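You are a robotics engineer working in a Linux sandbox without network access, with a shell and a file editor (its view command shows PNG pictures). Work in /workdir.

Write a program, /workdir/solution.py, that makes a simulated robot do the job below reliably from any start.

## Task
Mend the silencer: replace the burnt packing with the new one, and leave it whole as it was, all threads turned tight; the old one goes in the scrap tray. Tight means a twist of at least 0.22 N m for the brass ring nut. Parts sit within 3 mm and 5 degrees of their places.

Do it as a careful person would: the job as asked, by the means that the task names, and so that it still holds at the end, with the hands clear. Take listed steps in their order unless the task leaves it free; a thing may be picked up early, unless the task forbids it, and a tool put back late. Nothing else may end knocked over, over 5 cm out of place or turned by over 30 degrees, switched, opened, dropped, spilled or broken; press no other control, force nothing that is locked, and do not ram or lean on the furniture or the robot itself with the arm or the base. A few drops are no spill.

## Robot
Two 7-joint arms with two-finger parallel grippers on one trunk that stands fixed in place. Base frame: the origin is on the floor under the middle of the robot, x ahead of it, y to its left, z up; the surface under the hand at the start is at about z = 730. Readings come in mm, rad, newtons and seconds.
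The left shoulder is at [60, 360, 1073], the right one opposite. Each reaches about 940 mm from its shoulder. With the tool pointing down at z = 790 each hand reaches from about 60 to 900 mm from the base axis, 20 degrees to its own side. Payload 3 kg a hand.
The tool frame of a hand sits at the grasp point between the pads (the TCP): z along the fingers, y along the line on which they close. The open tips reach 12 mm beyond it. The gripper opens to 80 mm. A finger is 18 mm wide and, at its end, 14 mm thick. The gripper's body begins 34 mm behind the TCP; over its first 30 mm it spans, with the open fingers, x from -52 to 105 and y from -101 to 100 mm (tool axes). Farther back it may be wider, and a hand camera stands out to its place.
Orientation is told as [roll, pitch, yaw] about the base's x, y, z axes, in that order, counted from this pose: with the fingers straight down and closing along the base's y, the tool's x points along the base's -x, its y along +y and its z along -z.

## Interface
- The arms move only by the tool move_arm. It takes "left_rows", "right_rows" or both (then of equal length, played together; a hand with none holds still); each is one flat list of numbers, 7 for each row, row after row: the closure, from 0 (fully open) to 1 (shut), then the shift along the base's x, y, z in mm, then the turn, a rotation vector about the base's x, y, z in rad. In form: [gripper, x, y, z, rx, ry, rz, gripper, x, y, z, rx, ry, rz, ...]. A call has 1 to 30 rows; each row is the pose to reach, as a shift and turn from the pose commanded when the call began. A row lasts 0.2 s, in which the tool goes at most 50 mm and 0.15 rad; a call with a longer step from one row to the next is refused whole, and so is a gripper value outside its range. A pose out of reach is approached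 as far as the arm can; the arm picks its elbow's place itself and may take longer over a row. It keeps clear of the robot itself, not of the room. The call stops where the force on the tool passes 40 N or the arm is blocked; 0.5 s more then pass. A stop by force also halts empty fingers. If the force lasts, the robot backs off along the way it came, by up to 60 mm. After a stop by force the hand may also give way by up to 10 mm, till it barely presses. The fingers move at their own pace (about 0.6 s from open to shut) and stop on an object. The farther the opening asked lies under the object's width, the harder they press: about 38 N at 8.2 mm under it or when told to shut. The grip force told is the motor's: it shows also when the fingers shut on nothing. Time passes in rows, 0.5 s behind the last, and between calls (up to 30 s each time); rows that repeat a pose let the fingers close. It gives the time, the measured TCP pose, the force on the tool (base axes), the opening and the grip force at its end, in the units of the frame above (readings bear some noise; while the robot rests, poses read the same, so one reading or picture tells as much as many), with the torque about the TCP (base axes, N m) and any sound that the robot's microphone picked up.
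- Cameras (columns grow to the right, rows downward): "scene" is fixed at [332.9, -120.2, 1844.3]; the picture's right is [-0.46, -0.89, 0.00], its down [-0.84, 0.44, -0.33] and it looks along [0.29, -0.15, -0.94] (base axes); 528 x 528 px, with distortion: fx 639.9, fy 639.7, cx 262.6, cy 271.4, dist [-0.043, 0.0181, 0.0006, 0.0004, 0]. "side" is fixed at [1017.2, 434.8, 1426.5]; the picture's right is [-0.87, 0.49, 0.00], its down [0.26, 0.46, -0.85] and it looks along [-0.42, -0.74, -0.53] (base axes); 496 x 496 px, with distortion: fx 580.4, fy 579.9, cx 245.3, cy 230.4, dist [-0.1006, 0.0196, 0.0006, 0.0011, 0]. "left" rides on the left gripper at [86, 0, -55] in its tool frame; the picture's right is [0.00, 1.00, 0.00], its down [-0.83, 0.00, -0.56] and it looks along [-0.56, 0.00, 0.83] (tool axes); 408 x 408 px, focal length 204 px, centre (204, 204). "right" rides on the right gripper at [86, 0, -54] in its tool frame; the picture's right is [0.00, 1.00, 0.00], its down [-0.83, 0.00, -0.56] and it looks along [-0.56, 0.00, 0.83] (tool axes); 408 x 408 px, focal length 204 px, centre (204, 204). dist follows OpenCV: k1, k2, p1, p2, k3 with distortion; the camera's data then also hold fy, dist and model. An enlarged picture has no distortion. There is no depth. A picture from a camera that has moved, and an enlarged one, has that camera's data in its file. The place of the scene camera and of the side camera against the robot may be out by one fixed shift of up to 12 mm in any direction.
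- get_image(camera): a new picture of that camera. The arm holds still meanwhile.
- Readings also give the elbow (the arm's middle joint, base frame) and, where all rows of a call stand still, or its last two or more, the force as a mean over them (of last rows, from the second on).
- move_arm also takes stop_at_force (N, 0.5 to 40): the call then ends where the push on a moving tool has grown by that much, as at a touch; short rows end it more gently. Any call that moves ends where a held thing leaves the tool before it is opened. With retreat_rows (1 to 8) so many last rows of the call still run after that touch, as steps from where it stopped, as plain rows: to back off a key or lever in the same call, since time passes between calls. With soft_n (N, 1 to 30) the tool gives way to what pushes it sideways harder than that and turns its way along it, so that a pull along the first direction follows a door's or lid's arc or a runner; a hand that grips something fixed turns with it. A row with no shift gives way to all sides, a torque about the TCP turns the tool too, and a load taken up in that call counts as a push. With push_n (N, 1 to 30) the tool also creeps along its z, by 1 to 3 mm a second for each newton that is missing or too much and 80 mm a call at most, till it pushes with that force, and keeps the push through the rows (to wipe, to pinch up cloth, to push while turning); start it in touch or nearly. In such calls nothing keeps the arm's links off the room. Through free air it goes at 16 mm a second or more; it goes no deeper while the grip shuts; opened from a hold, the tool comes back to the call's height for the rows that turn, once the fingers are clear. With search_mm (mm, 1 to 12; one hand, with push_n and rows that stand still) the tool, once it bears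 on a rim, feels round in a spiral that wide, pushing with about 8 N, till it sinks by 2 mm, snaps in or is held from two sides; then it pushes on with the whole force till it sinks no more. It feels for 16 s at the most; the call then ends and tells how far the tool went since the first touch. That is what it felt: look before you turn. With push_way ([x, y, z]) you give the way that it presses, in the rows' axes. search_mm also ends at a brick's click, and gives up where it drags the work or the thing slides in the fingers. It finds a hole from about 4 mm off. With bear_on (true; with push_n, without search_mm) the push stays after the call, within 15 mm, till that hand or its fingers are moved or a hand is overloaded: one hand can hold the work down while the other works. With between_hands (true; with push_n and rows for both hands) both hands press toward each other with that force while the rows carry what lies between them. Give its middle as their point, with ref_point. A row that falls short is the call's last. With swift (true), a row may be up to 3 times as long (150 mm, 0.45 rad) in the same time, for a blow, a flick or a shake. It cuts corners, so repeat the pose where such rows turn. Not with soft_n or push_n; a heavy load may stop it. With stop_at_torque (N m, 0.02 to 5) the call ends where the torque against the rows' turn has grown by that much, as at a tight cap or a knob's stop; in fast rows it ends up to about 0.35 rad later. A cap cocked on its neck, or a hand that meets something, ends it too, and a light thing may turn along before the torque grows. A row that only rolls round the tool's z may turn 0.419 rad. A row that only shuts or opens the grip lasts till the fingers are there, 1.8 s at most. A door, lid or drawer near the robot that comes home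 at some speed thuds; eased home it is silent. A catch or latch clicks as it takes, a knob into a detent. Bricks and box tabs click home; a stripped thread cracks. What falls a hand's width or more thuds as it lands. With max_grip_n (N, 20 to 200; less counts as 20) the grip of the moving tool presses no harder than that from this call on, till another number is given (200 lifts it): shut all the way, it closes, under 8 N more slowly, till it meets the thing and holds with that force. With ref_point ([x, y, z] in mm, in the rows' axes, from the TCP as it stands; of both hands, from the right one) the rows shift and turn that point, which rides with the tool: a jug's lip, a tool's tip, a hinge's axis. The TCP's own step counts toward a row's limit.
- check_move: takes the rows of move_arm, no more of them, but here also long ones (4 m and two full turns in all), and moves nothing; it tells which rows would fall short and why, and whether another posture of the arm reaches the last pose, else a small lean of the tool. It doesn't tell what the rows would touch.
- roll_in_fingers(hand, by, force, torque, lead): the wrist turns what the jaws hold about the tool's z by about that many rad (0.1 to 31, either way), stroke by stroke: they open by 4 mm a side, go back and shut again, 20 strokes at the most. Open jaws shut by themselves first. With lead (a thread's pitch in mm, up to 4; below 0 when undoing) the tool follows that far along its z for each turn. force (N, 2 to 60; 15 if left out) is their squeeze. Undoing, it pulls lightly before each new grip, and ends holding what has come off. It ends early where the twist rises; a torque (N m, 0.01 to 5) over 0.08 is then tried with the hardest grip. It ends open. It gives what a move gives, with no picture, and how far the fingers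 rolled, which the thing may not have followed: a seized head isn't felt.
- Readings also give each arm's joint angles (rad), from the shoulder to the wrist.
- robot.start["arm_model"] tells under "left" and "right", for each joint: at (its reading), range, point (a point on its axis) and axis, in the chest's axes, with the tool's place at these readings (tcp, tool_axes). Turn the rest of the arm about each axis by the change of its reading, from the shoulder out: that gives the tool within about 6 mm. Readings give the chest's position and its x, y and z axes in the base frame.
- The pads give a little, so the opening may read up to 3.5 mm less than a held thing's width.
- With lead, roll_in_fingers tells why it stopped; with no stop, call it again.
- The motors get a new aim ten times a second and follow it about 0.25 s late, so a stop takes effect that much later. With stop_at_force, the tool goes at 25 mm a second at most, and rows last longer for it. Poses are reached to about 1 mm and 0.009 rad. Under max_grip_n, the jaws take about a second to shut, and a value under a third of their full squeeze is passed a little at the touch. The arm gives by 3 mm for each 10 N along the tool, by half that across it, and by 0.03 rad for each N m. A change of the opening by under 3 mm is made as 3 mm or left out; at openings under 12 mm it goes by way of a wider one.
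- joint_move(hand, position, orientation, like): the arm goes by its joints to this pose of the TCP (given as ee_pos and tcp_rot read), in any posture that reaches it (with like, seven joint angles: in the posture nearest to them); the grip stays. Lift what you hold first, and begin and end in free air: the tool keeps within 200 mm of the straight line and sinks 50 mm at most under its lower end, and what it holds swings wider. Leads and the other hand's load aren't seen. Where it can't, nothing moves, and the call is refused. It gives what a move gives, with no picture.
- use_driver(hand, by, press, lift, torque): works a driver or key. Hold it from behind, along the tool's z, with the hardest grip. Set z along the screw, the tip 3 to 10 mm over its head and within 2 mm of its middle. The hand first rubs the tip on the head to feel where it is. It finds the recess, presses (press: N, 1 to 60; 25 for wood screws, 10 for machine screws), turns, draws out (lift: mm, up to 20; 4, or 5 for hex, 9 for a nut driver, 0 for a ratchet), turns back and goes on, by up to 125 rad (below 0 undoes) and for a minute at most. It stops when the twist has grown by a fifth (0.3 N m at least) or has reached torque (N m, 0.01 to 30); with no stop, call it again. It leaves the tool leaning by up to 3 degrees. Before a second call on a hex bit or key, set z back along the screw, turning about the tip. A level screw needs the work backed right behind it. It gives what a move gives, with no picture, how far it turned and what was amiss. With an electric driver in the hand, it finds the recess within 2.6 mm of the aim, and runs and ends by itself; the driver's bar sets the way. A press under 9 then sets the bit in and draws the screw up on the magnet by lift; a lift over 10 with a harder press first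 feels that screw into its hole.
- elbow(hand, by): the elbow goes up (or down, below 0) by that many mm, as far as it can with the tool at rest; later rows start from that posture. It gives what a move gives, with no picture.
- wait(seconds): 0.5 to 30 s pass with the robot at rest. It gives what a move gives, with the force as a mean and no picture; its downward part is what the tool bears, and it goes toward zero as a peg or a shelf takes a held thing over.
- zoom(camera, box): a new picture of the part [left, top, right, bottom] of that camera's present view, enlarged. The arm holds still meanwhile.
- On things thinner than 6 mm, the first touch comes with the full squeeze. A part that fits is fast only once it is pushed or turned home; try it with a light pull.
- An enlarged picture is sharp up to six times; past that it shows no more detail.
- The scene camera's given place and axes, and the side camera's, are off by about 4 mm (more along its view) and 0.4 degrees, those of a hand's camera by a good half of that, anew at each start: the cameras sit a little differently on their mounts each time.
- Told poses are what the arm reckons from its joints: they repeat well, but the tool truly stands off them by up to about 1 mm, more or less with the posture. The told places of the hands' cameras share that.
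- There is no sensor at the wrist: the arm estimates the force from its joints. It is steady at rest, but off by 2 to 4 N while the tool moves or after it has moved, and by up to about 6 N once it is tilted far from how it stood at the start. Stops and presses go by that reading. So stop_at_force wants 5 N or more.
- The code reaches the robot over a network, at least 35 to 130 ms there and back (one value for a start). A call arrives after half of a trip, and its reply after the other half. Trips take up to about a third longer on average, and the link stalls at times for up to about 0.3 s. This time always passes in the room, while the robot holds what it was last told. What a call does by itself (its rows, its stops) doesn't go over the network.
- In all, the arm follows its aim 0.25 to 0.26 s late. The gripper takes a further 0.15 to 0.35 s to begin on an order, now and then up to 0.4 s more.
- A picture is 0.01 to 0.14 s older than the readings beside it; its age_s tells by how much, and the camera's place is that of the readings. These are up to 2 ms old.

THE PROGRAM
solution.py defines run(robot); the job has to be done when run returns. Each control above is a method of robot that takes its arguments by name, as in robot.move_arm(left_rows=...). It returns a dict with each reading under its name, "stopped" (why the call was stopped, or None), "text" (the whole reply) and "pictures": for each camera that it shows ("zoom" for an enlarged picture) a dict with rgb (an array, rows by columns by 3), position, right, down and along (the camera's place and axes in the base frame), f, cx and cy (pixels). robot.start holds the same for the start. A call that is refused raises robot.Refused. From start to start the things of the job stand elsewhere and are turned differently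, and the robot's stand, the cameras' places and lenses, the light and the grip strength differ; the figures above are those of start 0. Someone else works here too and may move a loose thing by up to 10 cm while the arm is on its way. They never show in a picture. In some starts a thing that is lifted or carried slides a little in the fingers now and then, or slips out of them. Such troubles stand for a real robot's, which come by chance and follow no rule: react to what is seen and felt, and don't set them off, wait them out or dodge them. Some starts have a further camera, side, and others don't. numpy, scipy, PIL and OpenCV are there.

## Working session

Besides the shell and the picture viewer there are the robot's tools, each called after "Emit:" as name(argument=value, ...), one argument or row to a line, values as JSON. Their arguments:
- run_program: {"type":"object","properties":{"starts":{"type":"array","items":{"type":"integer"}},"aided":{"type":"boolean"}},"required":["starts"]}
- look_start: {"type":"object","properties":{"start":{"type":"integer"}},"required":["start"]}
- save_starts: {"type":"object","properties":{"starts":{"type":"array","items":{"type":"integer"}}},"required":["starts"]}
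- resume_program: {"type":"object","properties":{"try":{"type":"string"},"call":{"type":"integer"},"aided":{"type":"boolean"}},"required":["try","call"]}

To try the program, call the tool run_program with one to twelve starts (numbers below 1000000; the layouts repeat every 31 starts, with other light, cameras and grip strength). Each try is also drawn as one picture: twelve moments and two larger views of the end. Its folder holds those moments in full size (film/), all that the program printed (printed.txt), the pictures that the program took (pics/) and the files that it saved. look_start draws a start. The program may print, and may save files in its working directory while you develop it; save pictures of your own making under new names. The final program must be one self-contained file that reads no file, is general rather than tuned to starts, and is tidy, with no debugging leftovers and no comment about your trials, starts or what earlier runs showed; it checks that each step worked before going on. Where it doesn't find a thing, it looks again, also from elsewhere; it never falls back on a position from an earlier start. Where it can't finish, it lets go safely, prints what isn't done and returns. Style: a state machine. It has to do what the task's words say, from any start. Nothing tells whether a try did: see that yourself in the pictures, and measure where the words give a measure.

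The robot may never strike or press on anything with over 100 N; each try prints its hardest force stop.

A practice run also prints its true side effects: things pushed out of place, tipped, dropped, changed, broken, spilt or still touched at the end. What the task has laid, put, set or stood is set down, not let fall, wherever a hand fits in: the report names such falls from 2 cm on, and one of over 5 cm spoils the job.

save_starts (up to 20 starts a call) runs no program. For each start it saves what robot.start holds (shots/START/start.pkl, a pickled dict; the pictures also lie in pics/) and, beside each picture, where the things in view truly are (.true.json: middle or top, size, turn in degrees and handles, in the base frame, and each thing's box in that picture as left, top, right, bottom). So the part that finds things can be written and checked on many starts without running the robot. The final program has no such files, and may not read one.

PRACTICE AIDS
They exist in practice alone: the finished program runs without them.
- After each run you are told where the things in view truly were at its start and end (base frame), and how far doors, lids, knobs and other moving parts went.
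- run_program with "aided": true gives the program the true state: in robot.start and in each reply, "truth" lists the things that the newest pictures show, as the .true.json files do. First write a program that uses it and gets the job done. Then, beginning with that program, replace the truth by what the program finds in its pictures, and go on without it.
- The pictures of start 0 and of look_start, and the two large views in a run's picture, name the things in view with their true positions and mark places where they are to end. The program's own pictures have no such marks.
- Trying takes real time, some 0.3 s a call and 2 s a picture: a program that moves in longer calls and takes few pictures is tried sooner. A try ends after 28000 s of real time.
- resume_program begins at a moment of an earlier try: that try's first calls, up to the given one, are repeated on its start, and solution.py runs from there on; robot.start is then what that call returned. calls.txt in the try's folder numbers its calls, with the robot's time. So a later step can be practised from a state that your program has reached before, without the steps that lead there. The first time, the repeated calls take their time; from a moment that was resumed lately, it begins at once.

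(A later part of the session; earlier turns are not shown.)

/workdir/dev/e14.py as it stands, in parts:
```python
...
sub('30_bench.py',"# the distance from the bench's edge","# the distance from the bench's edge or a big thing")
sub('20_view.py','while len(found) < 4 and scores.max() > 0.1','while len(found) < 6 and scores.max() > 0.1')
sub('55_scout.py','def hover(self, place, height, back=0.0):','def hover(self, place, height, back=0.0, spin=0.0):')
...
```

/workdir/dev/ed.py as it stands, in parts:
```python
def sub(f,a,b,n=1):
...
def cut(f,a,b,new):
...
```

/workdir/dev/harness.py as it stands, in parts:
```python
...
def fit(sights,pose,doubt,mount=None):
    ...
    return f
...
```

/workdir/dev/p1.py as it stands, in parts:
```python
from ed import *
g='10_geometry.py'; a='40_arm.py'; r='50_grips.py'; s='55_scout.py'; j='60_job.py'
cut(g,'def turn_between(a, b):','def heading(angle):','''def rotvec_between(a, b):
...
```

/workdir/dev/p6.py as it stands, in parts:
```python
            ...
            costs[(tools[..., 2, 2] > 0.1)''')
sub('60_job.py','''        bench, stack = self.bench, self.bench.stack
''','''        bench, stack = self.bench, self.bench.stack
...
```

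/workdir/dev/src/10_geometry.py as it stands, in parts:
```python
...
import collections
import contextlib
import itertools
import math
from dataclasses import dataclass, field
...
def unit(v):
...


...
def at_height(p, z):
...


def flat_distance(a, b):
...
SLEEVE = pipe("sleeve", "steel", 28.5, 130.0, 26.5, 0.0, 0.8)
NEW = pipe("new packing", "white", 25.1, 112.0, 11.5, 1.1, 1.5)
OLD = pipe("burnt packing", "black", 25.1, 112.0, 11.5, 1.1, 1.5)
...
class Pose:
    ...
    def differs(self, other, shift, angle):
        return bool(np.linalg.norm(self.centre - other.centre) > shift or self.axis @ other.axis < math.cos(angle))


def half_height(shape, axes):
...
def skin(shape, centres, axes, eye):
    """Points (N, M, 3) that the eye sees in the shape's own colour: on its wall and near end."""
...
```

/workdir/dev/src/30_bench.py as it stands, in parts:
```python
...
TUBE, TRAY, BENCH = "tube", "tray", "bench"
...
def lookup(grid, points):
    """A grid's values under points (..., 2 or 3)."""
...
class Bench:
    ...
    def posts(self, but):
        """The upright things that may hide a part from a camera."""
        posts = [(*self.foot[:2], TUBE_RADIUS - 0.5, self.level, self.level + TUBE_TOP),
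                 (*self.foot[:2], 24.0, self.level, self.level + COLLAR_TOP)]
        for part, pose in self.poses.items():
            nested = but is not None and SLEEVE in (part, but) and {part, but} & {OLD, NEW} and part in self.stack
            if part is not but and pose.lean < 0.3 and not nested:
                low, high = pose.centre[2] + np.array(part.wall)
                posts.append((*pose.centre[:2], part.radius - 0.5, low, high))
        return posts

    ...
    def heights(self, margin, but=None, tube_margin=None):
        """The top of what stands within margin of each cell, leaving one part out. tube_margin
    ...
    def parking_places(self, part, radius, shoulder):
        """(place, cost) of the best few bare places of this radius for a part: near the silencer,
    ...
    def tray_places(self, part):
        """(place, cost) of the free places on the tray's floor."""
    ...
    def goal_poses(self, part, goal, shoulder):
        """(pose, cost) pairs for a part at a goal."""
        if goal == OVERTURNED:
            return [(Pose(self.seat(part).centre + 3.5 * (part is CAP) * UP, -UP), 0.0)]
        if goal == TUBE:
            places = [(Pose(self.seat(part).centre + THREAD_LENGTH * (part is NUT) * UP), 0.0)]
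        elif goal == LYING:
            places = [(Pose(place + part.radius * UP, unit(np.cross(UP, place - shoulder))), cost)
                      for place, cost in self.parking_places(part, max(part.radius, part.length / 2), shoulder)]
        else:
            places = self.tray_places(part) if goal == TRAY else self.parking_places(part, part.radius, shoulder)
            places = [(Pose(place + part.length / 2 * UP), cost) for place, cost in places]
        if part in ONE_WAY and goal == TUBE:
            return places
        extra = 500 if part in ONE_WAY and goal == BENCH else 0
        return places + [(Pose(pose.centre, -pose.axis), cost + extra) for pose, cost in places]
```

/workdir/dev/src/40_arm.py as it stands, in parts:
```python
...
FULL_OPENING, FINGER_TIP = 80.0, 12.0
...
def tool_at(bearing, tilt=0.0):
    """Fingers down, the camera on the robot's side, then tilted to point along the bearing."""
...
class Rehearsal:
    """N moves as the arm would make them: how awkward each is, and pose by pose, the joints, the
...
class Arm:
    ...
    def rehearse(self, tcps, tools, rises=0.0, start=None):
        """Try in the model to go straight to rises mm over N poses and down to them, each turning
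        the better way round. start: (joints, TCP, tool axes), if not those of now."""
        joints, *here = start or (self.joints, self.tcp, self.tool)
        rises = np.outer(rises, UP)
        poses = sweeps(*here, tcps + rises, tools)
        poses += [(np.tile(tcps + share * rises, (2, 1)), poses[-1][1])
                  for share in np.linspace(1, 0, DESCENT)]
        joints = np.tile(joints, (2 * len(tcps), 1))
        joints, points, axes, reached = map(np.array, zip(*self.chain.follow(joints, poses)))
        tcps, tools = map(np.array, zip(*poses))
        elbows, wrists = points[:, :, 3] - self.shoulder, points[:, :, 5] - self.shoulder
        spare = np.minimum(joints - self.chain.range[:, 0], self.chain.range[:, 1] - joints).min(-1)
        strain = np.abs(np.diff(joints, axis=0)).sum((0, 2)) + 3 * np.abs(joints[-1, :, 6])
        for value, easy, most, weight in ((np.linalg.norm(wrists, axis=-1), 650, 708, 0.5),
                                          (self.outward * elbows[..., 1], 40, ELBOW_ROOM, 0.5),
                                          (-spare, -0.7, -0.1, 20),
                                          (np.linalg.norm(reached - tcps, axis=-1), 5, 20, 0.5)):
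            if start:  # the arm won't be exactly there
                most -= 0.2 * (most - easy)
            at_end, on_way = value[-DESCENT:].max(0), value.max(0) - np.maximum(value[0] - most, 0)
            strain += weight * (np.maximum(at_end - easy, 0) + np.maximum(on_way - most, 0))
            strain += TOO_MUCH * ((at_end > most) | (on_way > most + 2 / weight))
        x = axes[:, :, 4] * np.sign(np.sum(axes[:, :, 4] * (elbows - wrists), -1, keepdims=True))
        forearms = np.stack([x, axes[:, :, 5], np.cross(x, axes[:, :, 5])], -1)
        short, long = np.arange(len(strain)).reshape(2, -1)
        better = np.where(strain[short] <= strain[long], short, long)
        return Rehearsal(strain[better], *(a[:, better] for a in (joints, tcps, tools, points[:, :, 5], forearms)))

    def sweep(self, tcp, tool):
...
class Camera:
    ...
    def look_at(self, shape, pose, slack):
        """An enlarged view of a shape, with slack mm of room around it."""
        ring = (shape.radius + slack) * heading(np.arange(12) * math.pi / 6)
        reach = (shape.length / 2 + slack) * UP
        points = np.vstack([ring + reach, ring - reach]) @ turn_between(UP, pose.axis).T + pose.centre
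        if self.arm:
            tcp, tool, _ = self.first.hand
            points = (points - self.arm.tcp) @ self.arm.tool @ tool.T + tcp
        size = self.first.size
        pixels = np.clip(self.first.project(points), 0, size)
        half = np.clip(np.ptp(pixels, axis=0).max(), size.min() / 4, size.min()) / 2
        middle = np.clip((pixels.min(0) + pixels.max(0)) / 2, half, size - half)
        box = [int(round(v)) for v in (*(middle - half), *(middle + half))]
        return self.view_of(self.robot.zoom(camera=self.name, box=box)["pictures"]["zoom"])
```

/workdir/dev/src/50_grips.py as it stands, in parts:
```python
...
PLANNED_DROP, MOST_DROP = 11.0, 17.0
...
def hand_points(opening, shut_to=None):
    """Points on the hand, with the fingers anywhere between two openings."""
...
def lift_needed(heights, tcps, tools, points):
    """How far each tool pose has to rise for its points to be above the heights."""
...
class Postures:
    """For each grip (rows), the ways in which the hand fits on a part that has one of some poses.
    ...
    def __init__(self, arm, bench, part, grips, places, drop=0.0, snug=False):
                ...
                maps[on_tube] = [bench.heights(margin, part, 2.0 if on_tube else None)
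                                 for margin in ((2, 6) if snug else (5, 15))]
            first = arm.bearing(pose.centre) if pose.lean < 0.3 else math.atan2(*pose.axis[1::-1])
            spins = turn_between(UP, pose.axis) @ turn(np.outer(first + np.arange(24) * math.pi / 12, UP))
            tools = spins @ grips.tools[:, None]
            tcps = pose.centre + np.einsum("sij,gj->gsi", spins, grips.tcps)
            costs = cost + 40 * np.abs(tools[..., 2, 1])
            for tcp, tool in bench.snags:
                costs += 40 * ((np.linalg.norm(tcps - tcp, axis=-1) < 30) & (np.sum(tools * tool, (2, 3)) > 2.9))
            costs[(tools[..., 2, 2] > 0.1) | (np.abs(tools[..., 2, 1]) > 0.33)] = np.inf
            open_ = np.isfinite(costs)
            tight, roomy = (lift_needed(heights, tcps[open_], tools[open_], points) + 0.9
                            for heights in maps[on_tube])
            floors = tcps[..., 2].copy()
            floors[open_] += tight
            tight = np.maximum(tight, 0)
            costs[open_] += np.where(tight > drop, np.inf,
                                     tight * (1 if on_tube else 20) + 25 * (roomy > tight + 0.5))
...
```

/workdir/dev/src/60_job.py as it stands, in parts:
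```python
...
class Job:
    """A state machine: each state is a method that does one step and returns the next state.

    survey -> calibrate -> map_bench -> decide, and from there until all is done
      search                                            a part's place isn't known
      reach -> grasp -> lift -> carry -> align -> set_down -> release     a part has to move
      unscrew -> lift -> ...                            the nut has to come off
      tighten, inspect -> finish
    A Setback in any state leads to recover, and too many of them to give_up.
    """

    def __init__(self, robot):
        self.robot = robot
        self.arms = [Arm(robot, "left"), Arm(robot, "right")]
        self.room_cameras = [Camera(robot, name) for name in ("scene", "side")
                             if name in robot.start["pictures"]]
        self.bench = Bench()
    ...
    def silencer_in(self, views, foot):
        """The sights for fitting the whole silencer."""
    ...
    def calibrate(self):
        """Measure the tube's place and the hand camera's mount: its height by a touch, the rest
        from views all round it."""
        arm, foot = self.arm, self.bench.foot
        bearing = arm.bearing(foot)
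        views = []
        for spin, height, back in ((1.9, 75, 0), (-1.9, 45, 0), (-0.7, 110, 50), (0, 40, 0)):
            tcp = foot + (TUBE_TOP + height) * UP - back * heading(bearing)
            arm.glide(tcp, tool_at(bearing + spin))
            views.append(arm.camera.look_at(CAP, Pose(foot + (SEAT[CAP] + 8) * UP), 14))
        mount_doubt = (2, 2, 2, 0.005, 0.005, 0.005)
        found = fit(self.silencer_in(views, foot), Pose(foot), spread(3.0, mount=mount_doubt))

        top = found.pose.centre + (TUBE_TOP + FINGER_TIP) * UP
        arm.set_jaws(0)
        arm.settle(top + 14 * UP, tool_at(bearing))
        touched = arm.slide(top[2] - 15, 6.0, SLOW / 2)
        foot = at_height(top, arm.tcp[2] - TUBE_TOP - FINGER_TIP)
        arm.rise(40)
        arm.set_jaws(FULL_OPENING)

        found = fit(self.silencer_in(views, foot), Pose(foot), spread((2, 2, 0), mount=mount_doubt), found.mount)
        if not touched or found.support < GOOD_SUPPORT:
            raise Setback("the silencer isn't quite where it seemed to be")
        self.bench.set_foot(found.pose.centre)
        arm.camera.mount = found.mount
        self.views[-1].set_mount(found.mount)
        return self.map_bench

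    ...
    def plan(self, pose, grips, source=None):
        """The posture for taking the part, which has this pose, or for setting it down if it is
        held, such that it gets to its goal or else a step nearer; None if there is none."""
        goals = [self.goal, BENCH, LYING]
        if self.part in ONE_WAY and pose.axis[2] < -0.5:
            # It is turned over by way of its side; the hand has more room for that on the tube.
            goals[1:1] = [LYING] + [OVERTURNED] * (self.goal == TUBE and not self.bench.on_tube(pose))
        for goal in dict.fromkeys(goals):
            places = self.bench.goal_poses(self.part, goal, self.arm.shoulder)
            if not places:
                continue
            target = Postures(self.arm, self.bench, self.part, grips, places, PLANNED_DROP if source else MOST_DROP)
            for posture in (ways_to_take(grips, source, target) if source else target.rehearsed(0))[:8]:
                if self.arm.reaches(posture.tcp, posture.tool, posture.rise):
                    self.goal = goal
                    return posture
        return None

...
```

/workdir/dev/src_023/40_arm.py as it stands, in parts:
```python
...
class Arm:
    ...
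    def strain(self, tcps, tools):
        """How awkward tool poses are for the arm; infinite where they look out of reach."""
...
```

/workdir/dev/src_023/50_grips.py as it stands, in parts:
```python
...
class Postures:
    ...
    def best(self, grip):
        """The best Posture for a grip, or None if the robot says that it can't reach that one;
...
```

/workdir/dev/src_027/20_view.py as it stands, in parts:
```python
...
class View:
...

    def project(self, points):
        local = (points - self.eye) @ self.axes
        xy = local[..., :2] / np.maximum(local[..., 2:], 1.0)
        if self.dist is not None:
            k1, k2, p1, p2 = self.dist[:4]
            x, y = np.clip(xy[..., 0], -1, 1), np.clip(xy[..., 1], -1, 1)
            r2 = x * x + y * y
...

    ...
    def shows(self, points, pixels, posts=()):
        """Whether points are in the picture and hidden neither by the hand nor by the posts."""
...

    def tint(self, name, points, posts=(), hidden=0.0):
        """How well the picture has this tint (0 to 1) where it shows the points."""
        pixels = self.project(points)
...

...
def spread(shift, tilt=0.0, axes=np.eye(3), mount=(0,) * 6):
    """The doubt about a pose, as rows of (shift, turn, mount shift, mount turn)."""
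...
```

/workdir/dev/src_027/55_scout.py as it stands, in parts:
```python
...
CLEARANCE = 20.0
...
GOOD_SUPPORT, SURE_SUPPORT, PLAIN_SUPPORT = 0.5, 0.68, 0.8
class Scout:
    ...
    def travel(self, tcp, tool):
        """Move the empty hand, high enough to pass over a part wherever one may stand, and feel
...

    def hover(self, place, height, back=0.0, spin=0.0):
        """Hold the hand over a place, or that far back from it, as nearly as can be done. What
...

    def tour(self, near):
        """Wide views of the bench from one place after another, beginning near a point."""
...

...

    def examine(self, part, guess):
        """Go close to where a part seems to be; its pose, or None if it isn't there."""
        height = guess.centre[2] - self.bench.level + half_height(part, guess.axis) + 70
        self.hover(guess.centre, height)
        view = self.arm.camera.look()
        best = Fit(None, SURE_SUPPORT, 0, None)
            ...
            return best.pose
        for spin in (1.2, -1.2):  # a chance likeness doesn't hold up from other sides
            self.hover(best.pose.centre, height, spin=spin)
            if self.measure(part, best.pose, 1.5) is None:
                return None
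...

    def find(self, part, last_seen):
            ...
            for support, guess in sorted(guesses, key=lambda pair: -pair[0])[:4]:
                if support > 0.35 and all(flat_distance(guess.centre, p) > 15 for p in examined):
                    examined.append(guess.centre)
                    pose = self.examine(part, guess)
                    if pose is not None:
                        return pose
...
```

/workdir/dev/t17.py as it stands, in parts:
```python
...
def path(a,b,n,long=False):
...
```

```bash
cd /workdir; cp -r dev/src dev/src_033; cat dev/ed.py; python3 - <<'E'
import sys; sys.path.insert(0,'dev')
from ed import *
sub('10_geometry.py','import contextlib\n','import contextlib\nimport copy\n')
sub('20_view.py','''    def project(self, points):
''','''    def carried(self, tcp, tool):
        """This view with its camera where the hand would carry it at another pose."""
        view, turned = copy.copy(self), tool @ self.hand[1].T
        view.hand = tcp, tool, self.hand[2]
        view.eye, view.axes = turned @ (self.eye - self.hand[0]) + tcp, turned @ self.axes
        return view

    def project(self, points):
''')
sub('20_view.py','''    def tint(self, name, points, posts=(), hidden=0.0):
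''','''    def hidden_share(self, shape, pose, posts):
        points = skin(shape, pose.centre[None], pose.axis[None], self.eye)
        return 1 - self.shows(points, self.project(points), posts).mean()

    def tint(self, name, points, posts=(), hidden=0.0):
''')
sub('40_arm.py','''        if self.arm:
            tcp, tool, _ = self.first.hand
            points = (points - self.arm.tcp) @ self.arm.tool @ tool.T + tcp
        size = self.first.size
        pixels = np.clip(self.first.project(points), 0, size)
''','''        size = self.first.size
        pixels = np.clip(self.first.carried(self.arm.tcp, self.arm.tool).project(points), 0, size)
''')
sub('40_arm.py','"""An enlarged view of a shape, with slack mm of room around it."""','"""The hand camera\'s enlarged view of a shape, with slack mm of room around it."""')
cut('55_scout.py','    def hover(','    def tour(','''    def hover(self, place, height, back=0.0, spin=0.0, sought=None):
        """Hold the hand over a place, or that far back from it, as nearly as can be done. What
        lies beyond the bench may be a wall. sought: a (part, pose) that the camera should see."""
        arm, bench = self.arm, self.bench
        way = unit((place - arm.resting_place) * (1, 1, 0))
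        swings = (0, -0.7, 0.7, -1.4, 1.4) if sought else (0,)
        asides, swings = np.reshape(np.meshgrid(np.arange(0, 400, 10), swings), (2, -1))
        tcps = at_height(place, bench.level + height) - np.outer(back + asides, way)
        tools = np.array([tool_at(math.atan2(way[1], way[0]) + spin + swing) for swing in swings])
        lifts = lift_needed(bench.heights(CLEARANCE), tcps, tools, hand_points(FULL_OPENING))
        lifts = np.maximum(lifts + CLEARANCE, 0)
        tcps[:, 2] += lifts
        cramp = np.maximum(150 - lookup(bench.from_beyond, tcps), 0)
        costs = arm.rehearse(tcps, tools).strain + 0.6 * (asides + lifts) + 3 * cramp + 30 * np.abs(swings)
        if sought:
            posts = bench.posts(sought[0])
            hidden = np.array([arm.camera.first.carried(*pose).hidden_share(*sought, posts)
                               for pose in zip(tcps, tools)])
            costs += 300 * np.maximum(hidden - 0.25, 0)
        self.travel(tcps[costs.argmin()], tools[costs.argmin()])

''')
sub('55_scout.py','''    def examine(self, part, guess):
''','''    def examine(self, part, guess, spin=0.0):
''')
sub('55_scout.py','''        self.hover(guess.centre, height)
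''','''        self.hover(guess.centre, height, spin=spin, sought=(part, guess))
''')
sub('55_scout.py','''        for spin in (1.2, -1.2):  # a chance likeness doesn't hold up from other sides
            self.hover(best.pose.centre, height, spin=spin)
''','''        for side in (1.2, -1.2):  # a chance likeness doesn't hold up from other sides
            self.hover(best.pose.centre, height, spin=side, sought=(part, best.pose))
''')
sub('55_scout.py','''                if support > 0.35 and all(flat_distance(guess.centre, p) > 15 for p in examined):
                    examined.append(guess.centre)
                    pose = self.examine(part, guess)
''','''                visits = sum(flat_distance(guess.centre, place) < 15 for place in examined)
                if support > (SURE_SUPPORT if visits else 0.35) and visits < 3:
                    examined.append(guess.centre)
                    pose = self.examine(part, guess, (0.0, 1.2, -1.2)[visits])
''')
sub('60_job.py','''      reach -> grasp -> lift -> carry -> align -> set_down -> release     a part has to move
      unscrew -> lift -> ...                            the nut has to come off
      tighten, inspect -> finish
''','''      reach -> grasp -> lift -> carry -> align          a part has to move
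        -> set_down -> release -> straighten
      reach -> make_room                                the fingers can't get round it
      unscrew -> lift -> ...                            the nut has to come off
      tighten                                           all is on the tube
      inspect -> finish                                 the nut is tight
''')
E
grep -n "look_at(" dev/src/*; awk 'length>112{print FILENAME": "FNR": "length}' dev/src/*; dev/build.sh dev
```

```text
def sub(f,a,b,n=1):
    f='/workdir/dev/src/'+f; s=open(f).read(); assert s.count(a)>=1,(f,a); open(f,'w').write(s.replace(a,b,n))
def cut(f,a,b,new):
    f='/workdir/dev/src/'+f; s=open(f).read(); i=s.index(a); j=s.index(b,i) if b else len(s); open(f,'w').write(s[:i]+new+s[j:])
dev/src/40_arm.py:304:    def look_at(self, shape, pose, slack):
dev/src/55_scout.py:65:        view = self.arm.camera.look_at(part, pose, 4 + 2.5 * np.max(shift))
dev/src/60_job.py:86:        near = self.arm.camera.look_at(CAP, Pose(guess + SEAT[NUT] * UP), 35)
dev/src/60_job.py:107:            views.append(arm.camera.look_at(CAP, Pose(foot + (SEAT[CAP] + 8) * UP), 14))
dev/src/10_geometry.py: 136: 115
dev/src/30_bench.py: 107: 114
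dev/src/30_bench.py: 297: 113
dev/src/40_arm.py: 138: 115
dev/src/50_grips.py: 147: 113
dev/src/60_job.py: 119: 113
dev/src/60_job.py: 202: 116
2034 solution.py
```

```bash
cd /workdir; python3 - <<'E'
import sys; sys.path.insert(0,'dev')
from ed import *
sub('10_geometry.py','''        return bool(np.linalg.norm(self.centre - other.centre) > shift or self.axis @ other.axis < math.cos(angle))
''','''        return bool(np.linalg.norm(self.centre - other.centre) > shift
                    or self.axis @ other.axis < math.cos(angle))
''')
sub('30_bench.py','''            nested = but is not None and SLEEVE in (part, but) and {part, but} & {OLD, NEW} and part in self.stack
''','''            nested = part in self.stack and {part, but} in ({SLEEVE, OLD}, {SLEEVE, NEW})
''')
sub('30_bench.py','''            places = self.tray_places(part) if goal == TRAY else self.parking_places(part, part.radius, shoulder)
''','''            places = (self.tray_places(part) if goal == TRAY
                      else self.parking_places(part, part.radius, shoulder))
''')
sub('40_arm.py','''        return Rehearsal(strain[better], *(a[:, better] for a in (joints, tcps, tools, points[:, :, 5], forearms)))
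''','''        courses = joints, tcps, tools, points[:, :, 5], forearms
        return Rehearsal(strain[better], *(course[:, better] for course in courses))
''')
sub('50_grips.py','''                costs += 40 * ((np.linalg.norm(tcps - tcp, axis=-1) < 30) & (np.sum(tools * tool, (2, 3)) > 2.9))
''','''                alike = np.sum(tools * tool, (2, 3)) > 2.9
                costs += 40 * (alike & (np.linalg.norm(tcps - tcp, axis=-1) < 30))
''')
sub('60_job.py','''        found = fit(self.silencer_in(views, foot), Pose(foot), spread((2, 2, 0), mount=mount_doubt), found.mount)
''','''        doubt = spread((2, 2, 0), mount=mount_doubt)
        found = fit(self.silencer_in(views, foot), Pose(foot), doubt, found.mount)
''')
sub('60_job.py','''            target = Postures(self.arm, self.bench, self.part, grips, places, PLANNED_DROP if source else MOST_DROP)
''','''            drop = PLANNED_DROP if source else MOST_DROP
            target = Postures(self.arm, self.bench, self.part, grips, places, drop)
''')
E
awk 'length>110{print FILENAME": "FNR": "length}' dev/src/*; dev/build.sh dev
```

```text
dev/src/30_bench.py: 218: 111
dev/src/30_bench.py: 257: 111
dev/src/30_bench.py: 295: 112
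dev/src/40_arm.py: 159: 111
dev/src/40_arm.py: 282: 111
dev/src/40_arm.py: 295: 112
dev/src/50_grips.py: 25: 111
2040 solution.py
```

Emit:
run_program(
  starts=[27,7,22],
  aided=true,
)

```text
start 27: the program ran to its end; ended at 794 s after 286 calls; force stops 0; side effects: none; picture: runs/034_start27/film.png
truly, at the start (base frame, mm): new packing middle [850.0, -319.0, 786.0], turned 9.0 degrees; silencer sleeve middle [760.0, -305.0, 832.0], turned -90.0 degrees; blue end cap middle [760.0, -305.0, 900.0], turned -90.0 degrees; brass ring nut middle [760.0, -305.0, 918.0], turned -90.0 degrees; scrap tray top [632.0, -184.0, 734.0], turned -100.0 degrees
truly, at the end (base frame, mm): new packing middle [760.0, -305.0, 831.0], turned 62.0 degrees; silencer sleeve middle [760.0, -305.0, 832.0], turned -95.0 degrees; blue end cap middle [760.0, -305.0, 900.0], turned -91.0 degrees; brass ring nut middle [760.0, -305.0, 918.0], turned 23.0 degrees; burnt packing middle [636.0, -184.0, 790.0], turned -61.0 degrees; scrap tray top [632.0, -184.0, 734.0], turned -100.0 degrees
lift: the ring nut slipped out of the fingers
lift: the new packing slipped out of the fingers
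The silencer is mended, its nut is tight, and the burnt packing is in the tray.
t 794.0 calls 286 cpu 50 setbacks 2

start 7: the program ran to its end; ended at 756 s after 286 calls; force stops 0; side effects: none; picture: runs/034_start7/film.png
truly, at the start (base frame, mm): new packing middle [857.0, -289.0, 786.0], turned -160.0 degrees; silencer sleeve middle [760.0, -255.0, 832.0], turned -90.0 degrees; blue end cap middle [760.0, -255.0, 900.0], turned -90.0 degrees; brass ring nut middle [760.0, -255.0, 918.0], turned -90.0 degrees; scrap tray top [630.0, -137.0, 734.0], turned -100.0 degrees; small orange bulb middle [580.0, 37.0, 754.0], turned -90.0 degrees; small orange bulb middle [580.0, 85.0, 754.0], turned -90.0 degrees; large white bulb middle [580.0, 133.0, 757.0], turned -90.0 degrees; wide red lens middle [695.0, 0.0, 757.0], turned -90.0 degrees; bulb rack middle [580.0, 85.0, 737.0], turned -90.0 degrees; red reflector button middle [660.0, 93.0, 737.0], turned -90.0 degrees; round orange lens middle [605.0, 250.0, 754.0], turned -90.0 degrees; chrome reflector bowl middle [670.0, 165.0, 741.0], turned -90.0 degrees
truly, at the end (base frame, mm): new packing middle [760.0, -255.0, 831.0], turned -157.0 degrees; silencer sleeve middle [760.0, -255.0, 832.0], turned -90.0 degrees; blue end cap middle [760.0, -255.0, 900.0], turned -80.0 degrees; brass ring nut middle [760.0, -255.0, 918.0], turned -59.0 degrees; burnt packing middle [632.0, -137.0, 790.0], turned -92.0 degrees; scrap tray top [630.0, -137.0, 734.0], turned -100.0 degrees
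98 carry ['heard: thud']
98 SLID blue end cap [-1.0, 0.0, 10.0] [2.0, 13.0, 124.0] at [ 777. -393.  742.] tilt 0 carry
carry: the arm was stopped: stopped in row 12 (right hand): the held thing left the tool; the commanded pose is now the measured one
lift: the end cap slipped out of the fingers
217 carry ['heard: thud']
217 SLID blue end cap [-1.0, -0.0, 13.0] [-26.0, -51.0, 160.0] at [ 823. -353.  741.] tilt 0 carry
carry: the arm was stopped: stopped in row 8 (right hand): the held thing left the tool; the commanded pose is now the measured one
The silencer is mended, its nut is tight, and the burnt packing is in the tray.
t 756.3 calls 286 cpu 58 setbacks 3

start 22: the program ran to its end; ended at 652 s after 212 calls; force stops 0; side effects: none; picture: runs/034_start22/film.png
truly, at the start (base frame, mm): new packing middle [850.0, -244.0, 786.0], turned -86.0 degrees; silencer sleeve middle [760.0, -305.0, 832.0], turned -90.0 degrees; blue end cap middle [760.0, -305.0, 900.0], turned -90.0 degrees; brass ring nut middle [760.0, -305.0, 918.0], turned -90.0 degrees; scrap tray top [613.0, -175.0, 734.0], turned -91.0 degrees; small orange bulb middle [580.0, -13.0, 754.0], turned -90.0 degrees; small orange bulb middle [580.0, 35.0, 754.0], turned -90.0 degrees; large white bulb middle [580.0, 83.0, 757.0], turned -90.0 degrees
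truly, at the end (base frame, mm): new packing middle [760.0, -305.0, 831.0], turned -90.0 degrees; silencer sleeve middle [760.0, -305.0, 832.0], turned -105.0 degrees; blue end cap middle [760.0, -305.0, 900.0], turned -92.0 degrees; brass ring nut middle [760.0, -305.0, 918.0], turned -56.0 degrees; burnt packing middle [613.0, -174.0, 790.0], turned -61.0 degrees; scrap tray top [613.0, -175.0, 734.0], turned -91.0 degrees
44 SLID brass ring nut [-1.0, -1.0, 6.0] [-2.0, 1.0, 6.0] at [ 724. -409.  826.] tilt 0 carry
The silencer is mended, its nut is tight, and the burnt packing is in the tray.
t 652.4 calls 212 cpu 30 setbacks 0
```

View /workdir/runs/034_start27/film.png

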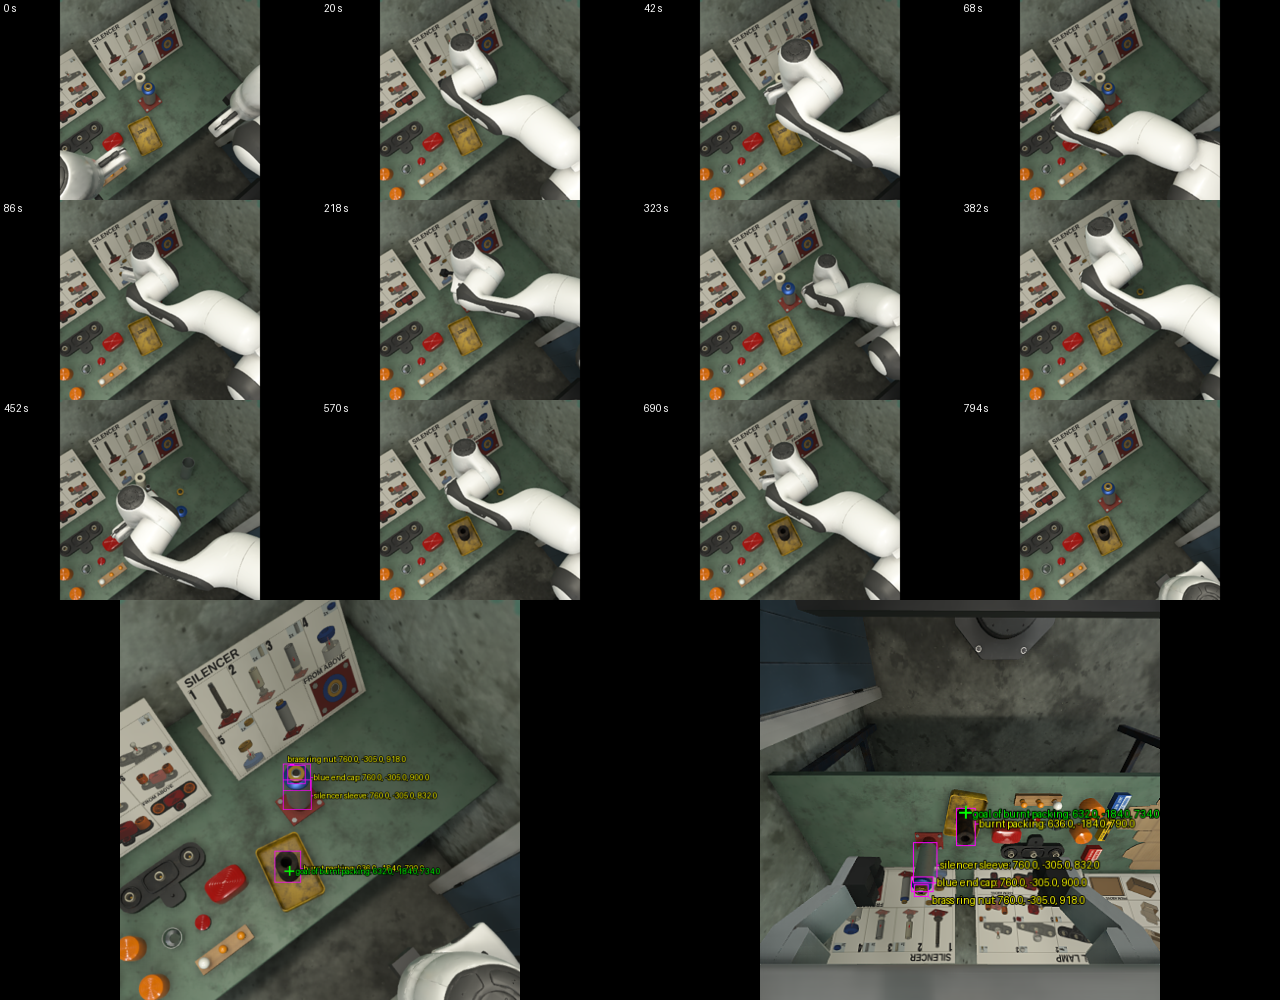

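Emit:
run_program(
  starts=[62,63,65,67,68,70,71,72],
  aided=true,
)

```text
start 62: the program ran to its end; ended at 660 s after 206 calls; force stops 0; side effects: none; picture: runs/035_start62/film.png
truly, at the start (base frame, mm): new packing middle [776.0, -177.0, 786.0], turned -21.0 degrees; silencer sleeve middle [760.0, -255.0, 832.0], turned -90.0 degrees; blue end cap middle [760.0, -255.0, 900.0], turned -90.0 degrees; brass ring nut middle [760.0, -255.0, 918.0], turned -90.0 degrees; scrap tray top [605.0, -138.0, 734.0], turned -90.0 degrees; small orange bulb middle [580.0, 37.0, 754.0], turned -90.0 degrees; small orange bulb middle [580.0, 85.0, 754.0], turned -90.0 degrees; large white bulb middle [580.0, 133.0, 757.0], turned -90.0 degrees; wide red lens middle [695.0, 0.0, 757.0], turned -90.0 degrees; bulb rack middle [580.0, 85.0, 737.0], turned -90.0 degrees
truly, at the end (base frame, mm): new packing middle [761.0, -254.0, 831.0], turned -26.0 degrees; silencer sleeve middle [760.0, -255.0, 832.0], turned -90.0 degrees; blue end cap middle [760.0, -255.0, 900.0], turned -93.0 degrees; brass ring nut middle [760.0, -255.0, 918.0], turned -57.0 degrees; burnt packing middle [611.0, -140.0, 790.0], turned -91.0 degrees; scrap tray top [605.0, -138.0, 734.0], turned -90.0 degrees
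43 SLID brass ring nut [0.0, 0.0, 6.0] [-0.0, 1.0, 9.0] at [ 678. -338.  792.] tilt 0 carry
The silencer is mended, its nut is tight, and the burnt packing is in the tray.
t 660.4 calls 206 cpu 30 setbacks 0

start 63: the program ran to its end; ended at 991 s after 369 calls; force stops 1, the hardest at 40 N; side effects: none; picture: runs/035_start63/film.png
truly, at the start (base frame, mm): new packing middle [814.0, -415.0, 786.0], turned 57.0 degrees; silencer sleeve middle [760.0, -305.0, 832.0], turned -90.0 degrees; blue end cap middle [760.0, -305.0, 900.0], turned -90.0 degrees; brass ring nut middle [760.0, -305.0, 918.0], turned -90.0 degrees; scrap tray top [618.0, -185.0, 734.0], turned -86.0 degrees
truly, at the end (base frame, mm): new packing middle [760.0, -306.0, 831.0], turned 65.0 degrees; silencer sleeve middle [760.0, -305.0, 832.0], turned -91.0 degrees; blue end cap middle [760.0, -305.0, 900.0], turned -90.0 degrees; brass ring nut middle [760.0, -305.0, 918.0], turned -152.0 degrees; burnt packing middle [618.0, -187.0, 790.0], turned -92.0 degrees; scrap tray top [618.0, -185.0, 734.0], turned -86.0 degrees
43 carry ['heard: thud']
43 SLID brass ring nut [2.0, -0.0, 6.0] [60.0, 17.0, 197.0] at [ 746. -405.  749.] tilt 94 carry
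carry: the arm was stopped: stopped in row 15 (right hand): the held thing left the tool; the commanded pose is now the measured one
44 SLID brass ring nut [60.0, 17.0, 197.0] [306.0, 228.0, 200.0] at [ 762. -728.  748.] tilt 90 recover
177 reach stopped in row 4 (right hand): the force on the tool passed its limit at 40 N (the readings are from after the
reach: the hand met something on its way down
reach: the hand met something on its way down
reach: the hand met something on its way down
reach: the hand met something on its way down
225 SLID brass ring nut [8.0, -0.0, 11.0] [-65.0, 24.0, 41.0] at [ 736. -651.  737.] tilt 180 carry
carry: the arm was stopped: stopped in row 5 (right hand): the held thing left the tool; the commanded pose is now the measured one
250 SLID brass ring nut [5.0, -0.0, 9.0] [5.0, -72.0, 67.0] at [ 706. -603.  737.] tilt 180 carry
carry: the arm was stopped: stopped in row 6 (right hand): the held thing left the tool; the commanded pose is now the measured one
293 carry ['heard: thud']
293 SLID brass ring nut [-5.0, -1.0, 4.0] [-284.0, 125.0, 15.0] at [ 645. -496.  750.] tilt 115 carry
carry: the arm was stopped: stopped in row 4 (right hand): the held thing left the tool; the commanded pose is now the measured one
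294 SLID brass ring nut [-284.0, 125.0, 15.0] [-310.0, 158.0, 26.0] at [ 632. -535.  737.] tilt 180 recover
The silencer is mended, its nut is tight, and the burnt packing is in the tray.
t 991.3 calls 369 cpu 62 setbacks 8

start 65: the program ran to its end; ended at 659 s after 207 calls; force stops 0; side effects: none; picture: runs/035_start65/film.png
truly, at the start (base frame, mm): new packing middle [722.0, -114.0, 786.0], turned -155.0 degrees; silencer sleeve middle [760.0, -255.0, 832.0], turned -90.0 degrees; blue end cap middle [760.0, -255.0, 900.0], turned -90.0 degrees; brass ring nut middle [760.0, -255.0, 918.0], turned -90.0 degrees; scrap tray top [623.0, -236.0, 734.0], turned -76.0 degrees; small orange bulb middle [580.0, 37.0, 754.0], turned -90.0 degrees; small orange bulb middle [580.0, 85.0, 754.0], turned -90.0 degrees; large white bulb middle [580.0, 133.0, 757.0], turned -90.0 degrees; bulb rack middle [580.0, 85.0, 737.0], turned -90.0 degrees; wide red lens middle [695.0, 0.0, 757.0], turned -90.0 degrees
truly, at the end (base frame, mm): new packing middle [760.0, -255.0, 831.0], turned -167.0 degrees; silencer sleeve middle [760.0, -255.0, 832.0], turned -90.0 degrees; blue end cap middle [760.0, -255.0, 900.0], turned -91.0 degrees; brass ring nut middle [760.0, -255.0, 918.0], turned -56.0 degrees; burnt packing middle [626.0, -237.0, 790.0], turned -86.0 degrees; scrap tray top [623.0, -236.0, 734.0], turned -76.0 degrees
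The silencer is mended, its nut is tight, and the burnt packing is in the tray.
t 659.1 calls 207 cpu 31 setbacks 0

start 67: the program ran to its end; ended at 657 s after 219 calls; force stops 0; side effects: none; picture: runs/035_start67/film.png
truly, at the start (base frame, mm): new packing middle [805.0, -169.0, 786.0], turned 89.0 degrees; silencer sleeve middle [760.0, -305.0, 832.0], turned -90.0 degrees; blue end cap middle [760.0, -305.0, 900.0], turned -90.0 degrees; brass ring nut middle [760.0, -305.0, 918.0], turned -90.0 degrees; scrap tray top [634.0, -279.0, 734.0], turned -91.0 degrees; small orange bulb middle [580.0, -13.0, 754.0], turned -90.0 degrees; small orange bulb middle [580.0, 35.0, 754.0], turned -90.0 degrees; large white bulb middle [580.0, 83.0, 757.0], turned -90.0 degrees; bulb rack middle [580.0, 35.0, 737.0], turned -90.0 degrees; wide red lens middle [695.0, -50.0, 757.0], turned -90.0 degrees; red reflector button middle [660.0, 43.0, 737.0], turned -90.0 degrees; round orange lens middle [605.0, 200.0, 754.0], turned -90.0 degrees
truly, at the end (base frame, mm): new packing middle [760.0, -305.0, 831.0], turned 65.0 degrees; silencer sleeve middle [760.0, -305.0, 832.0], turned -91.0 degrees; blue end cap middle [760.0, -305.0, 900.0], turned -90.0 degrees; brass ring nut middle [760.0, -305.0, 918.0], turned -59.0 degrees; burnt packing middle [635.0, -291.0, 790.0], turned -103.0 degrees; scrap tray top [634.0, -279.0, 734.0], turned -91.0 degrees
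The silencer is mended, its nut is tight, and the burnt packing is in the tray.
t 657.4 calls 219 cpu 31 setbacks 0

start 68: the program ran to its end; ended at 694 s after 231 calls; force stops 0; side effects: none; picture: runs/035_start68/film.png
truly, at the start (base frame, mm): new packing middle [788.0, -134.0, 786.0], turned -128.0 degrees; silencer sleeve middle [760.0, -305.0, 832.0], turned -90.0 degrees; blue end cap middle [760.0, -305.0, 900.0], turned -90.0 degrees; brass ring nut middle [760.0, -305.0, 918.0], turned -90.0 degrees; scrap tray top [643.0, -186.0, 734.0], turned -94.0 degrees; large white bulb middle [580.0, 83.0, 757.0], turned -90.0 degrees; small orange bulb middle [580.0, 35.0, 754.0], turned -90.0 degrees; small orange bulb middle [580.0, -13.0, 754.0], turned -90.0 degrees
truly, at the end (base frame, mm): new packing middle [760.0, -305.0, 831.0], turned -141.0 degrees; silencer sleeve middle [760.0, -305.0, 832.0], turned -92.0 degrees; blue end cap middle [760.0, -305.0, 900.0], turned -93.0 degrees; brass ring nut middle [760.0, -305.0, 918.0], turned -77.0 degrees; burnt packing middle [643.0, -184.0, 790.0], turned -63.0 degrees; scrap tray top [643.0, -186.0, 734.0], turned -94.0 degrees
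43 carry ['heard: thud']
43 SLID brass ring nut [-1.0, 1.0, 6.0] [45.0, 375.0, 207.0] at [ 586. -692.  751.] tilt 15 carry
carry: the arm was stopped: stopped in row 13 (right hand): the held thing left the tool; the commanded pose is now the measured one
44 SLID brass ring nut [45.0, 375.0, 207.0] [31.0, 368.0, 221.0] at [ 578. -679.  737.] tilt 0 recover
87 SLID silencer sleeve [-0.0, -0.0, 62.0] [2.0, 9.0, 117.0] at [ 746. -469.  795.] tilt 0 carry
carry: the arm was stopped: stopped in row 17 (right hand): the held thing left the tool; the commanded pose is now the measured one
lift: the end cap slipped out of the fingers
The silencer is mended, its nut is tight, and the burnt packing is in the tray.
t 693.7 calls 231 cpu 45 setbacks 3

start 70: the program ran to its end; ended at 644 s after 201 calls; force stops 0; side effects: none; picture: runs/035_start70/film.png
truly, at the start (base frame, mm): new packing middle [676.0, 468.0, 786.0], turned -33.0 degrees; silencer sleeve middle [753.0, 322.0, 832.0], turned -45.0 degrees; blue end cap middle [753.0, 322.0, 900.0], turned -45.0 degrees; brass ring nut middle [753.0, 322.0, 918.0], turned -45.0 degrees; scrap tray top [600.0, 281.0, 734.0], turned -60.0 degrees; large white bulb middle [351.0, 469.0, 757.0], turned -45.0 degrees; small orange bulb middle [385.0, 435.0, 754.0], turned -45.0 degrees; round orange lens middle [286.0, 569.0, 754.0], turned -45.0 degrees; wide red lens middle [527.0, 456.0, 757.0], turned -45.0 degrees; small orange bulb middle [419.0, 401.0, 754.0], turned -45.0 degrees; round orange lens middle [357.0, 640.0, 754.0], turned -45.0 degrees; chrome reflector bowl middle [392.0, 555.0, 741.0], turned -45.0 degrees; red reflector button middle [436.0, 497.0, 737.0], turned -45.0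 degrees; bulb rack middle [385.0, 435.0, 737.0], turned -45.0 degrees; black lamp housing middle [509.0, 601.0, 744.0], turned -45.0 degrees; yellow spark plug box middle [292.0, 691.0, 741.0], turned -45.0 degrees
truly, at the end (base frame, mm): new packing middle [753.0, 322.0, 831.0], turned -62.0 degrees; silencer sleeve middle [753.0, 322.0, 832.0], turned -45.0 degrees; blue end cap middle [753.0, 322.0, 900.0], turned -60.0 degrees; brass ring nut middle [753.0, 322.0, 918.0], turned 64.0 degrees; burnt packing middle [603.0, 278.0, 790.0], turned -36.0 degrees; scrap tray top [600.0, 281.0, 734.0], turned -60.0 degrees; door middle [435.0, -506.0, 999.0], turned to 0.1 degrees (shut 0.0, open 100.0)
truly, parts that move: door turns from 0 (shut) to 100 (open) degrees: 0.1 at the start, 0.1 to 0.1 on the way, 0.1 at the end
The silencer is mended, its nut is tight, and the burnt packing is in the tray.
t 644.2 calls 201 cpu 32 setbacks 0

start 71: the program ran to its end; ended at 665 s after 208 calls; force stops 0; side effects: none; picture: runs/035_start71/film.png
truly, at the start (base frame, mm): new packing middle [880.0, 170.0, 786.0], turned 67.0 degrees; silencer sleeve middle [824.0, 251.0, 832.0], turned -45.0 degrees; blue end cap middle [824.0, 251.0, 900.0], turned -45.0 degrees; brass ring nut middle [824.0, 251.0, 918.0], turned -45.0 degrees; scrap tray top [664.0, 208.0, 734.0], turned -62.0 degrees; small orange bulb middle [456.0, 364.0, 754.0], turned -45.0 degrees; large white bulb middle [422.0, 398.0, 757.0], turned -45.0 degrees; small orange bulb middle [490.0, 330.0, 754.0], turned -45.0 degrees; bulb rack middle [456.0, 364.0, 737.0], turned -45.0 degrees; wide red lens middle [598.0, 385.0, 757.0], turned -45.0 degrees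; red reflector button middle [507.0, 426.0, 737.0], turned -45.0 degrees; round orange lens middle [357.0, 498.0, 754.0], turned -45.0 degrees; chrome reflector bowl middle [463.0, 484.0, 741.0], turned -45.0 degrees; round orange lens middle [428.0, 569.0, 754.0], turned -45.0 degrees
truly, at the end (base frame, mm): new packing middle [824.0, 250.0, 831.0], turned 72.0 degrees; silencer sleeve middle [824.0, 251.0, 832.0], turned -45.0 degrees; blue end cap middle [824.0, 251.0, 900.0], turned -45.0 degrees; brass ring nut middle [824.0, 251.0, 918.0], turned -16.0 degrees; burnt packing middle [663.0, 206.0, 790.0], turned -36.0 degrees; scrap tray top [665.0, 208.0, 734.0], turned -62.0 degrees
176 SLID brass ring nut [1.0, -0.0, 10.0] [3.0, -0.0, 13.0] at [824. 251. 949.] tilt 0 carry
The silencer is mended, its nut is tight, and the burnt packing is in the tray.
t 665.1 calls 208 cpu 33 setbacks 0

start 72: the program ran to its end; ended at 663 s after 207 calls; force stops 0; side effects: none; picture: runs/035_start72/film.png
truly, at the start (base frame, mm): new packing middle [832.0, -103.0, 786.0], turned -126.0 degrees; silencer sleeve middle [760.0, -305.0, 832.0], turned -90.0 degrees; blue end cap middle [760.0, -305.0, 900.0], turned -90.0 degrees; brass ring nut middle [760.0, -305.0, 918.0], turned -90.0 degrees; scrap tray top [633.0, -192.0, 734.0], turned -83.0 degrees; scrap tray middle [633.0, -192.0, 747.0], turned -83.0 degrees; large white bulb middle [580.0, 83.0, 757.0], turned -90.0 degrees; small orange bulb middle [580.0, 35.0, 754.0], turned -90.0 degrees; small orange bulb middle [580.0, -13.0, 754.0], turned -90.0 degrees
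truly, at the end (base frame, mm): new packing middle [760.0, -305.0, 831.0], turned -170.0 degrees; silencer sleeve middle [760.0, -305.0, 832.0], turned -105.0 degrees; blue end cap middle [760.0, -305.0, 900.0], turned -91.0 degrees; brass ring nut middle [760.0, -305.0, 918.0], turned -55.0 degrees; burnt packing middle [635.0, -191.0, 790.0], turned -93.0 degrees; scrap tray top [633.0, -192.0, 734.0], turned -83.0 degrees
The silencer is mended, its nut is tight, and the burnt packing is in the tray.
t 663.2 calls 207 cpu 30 setbacks 0
```

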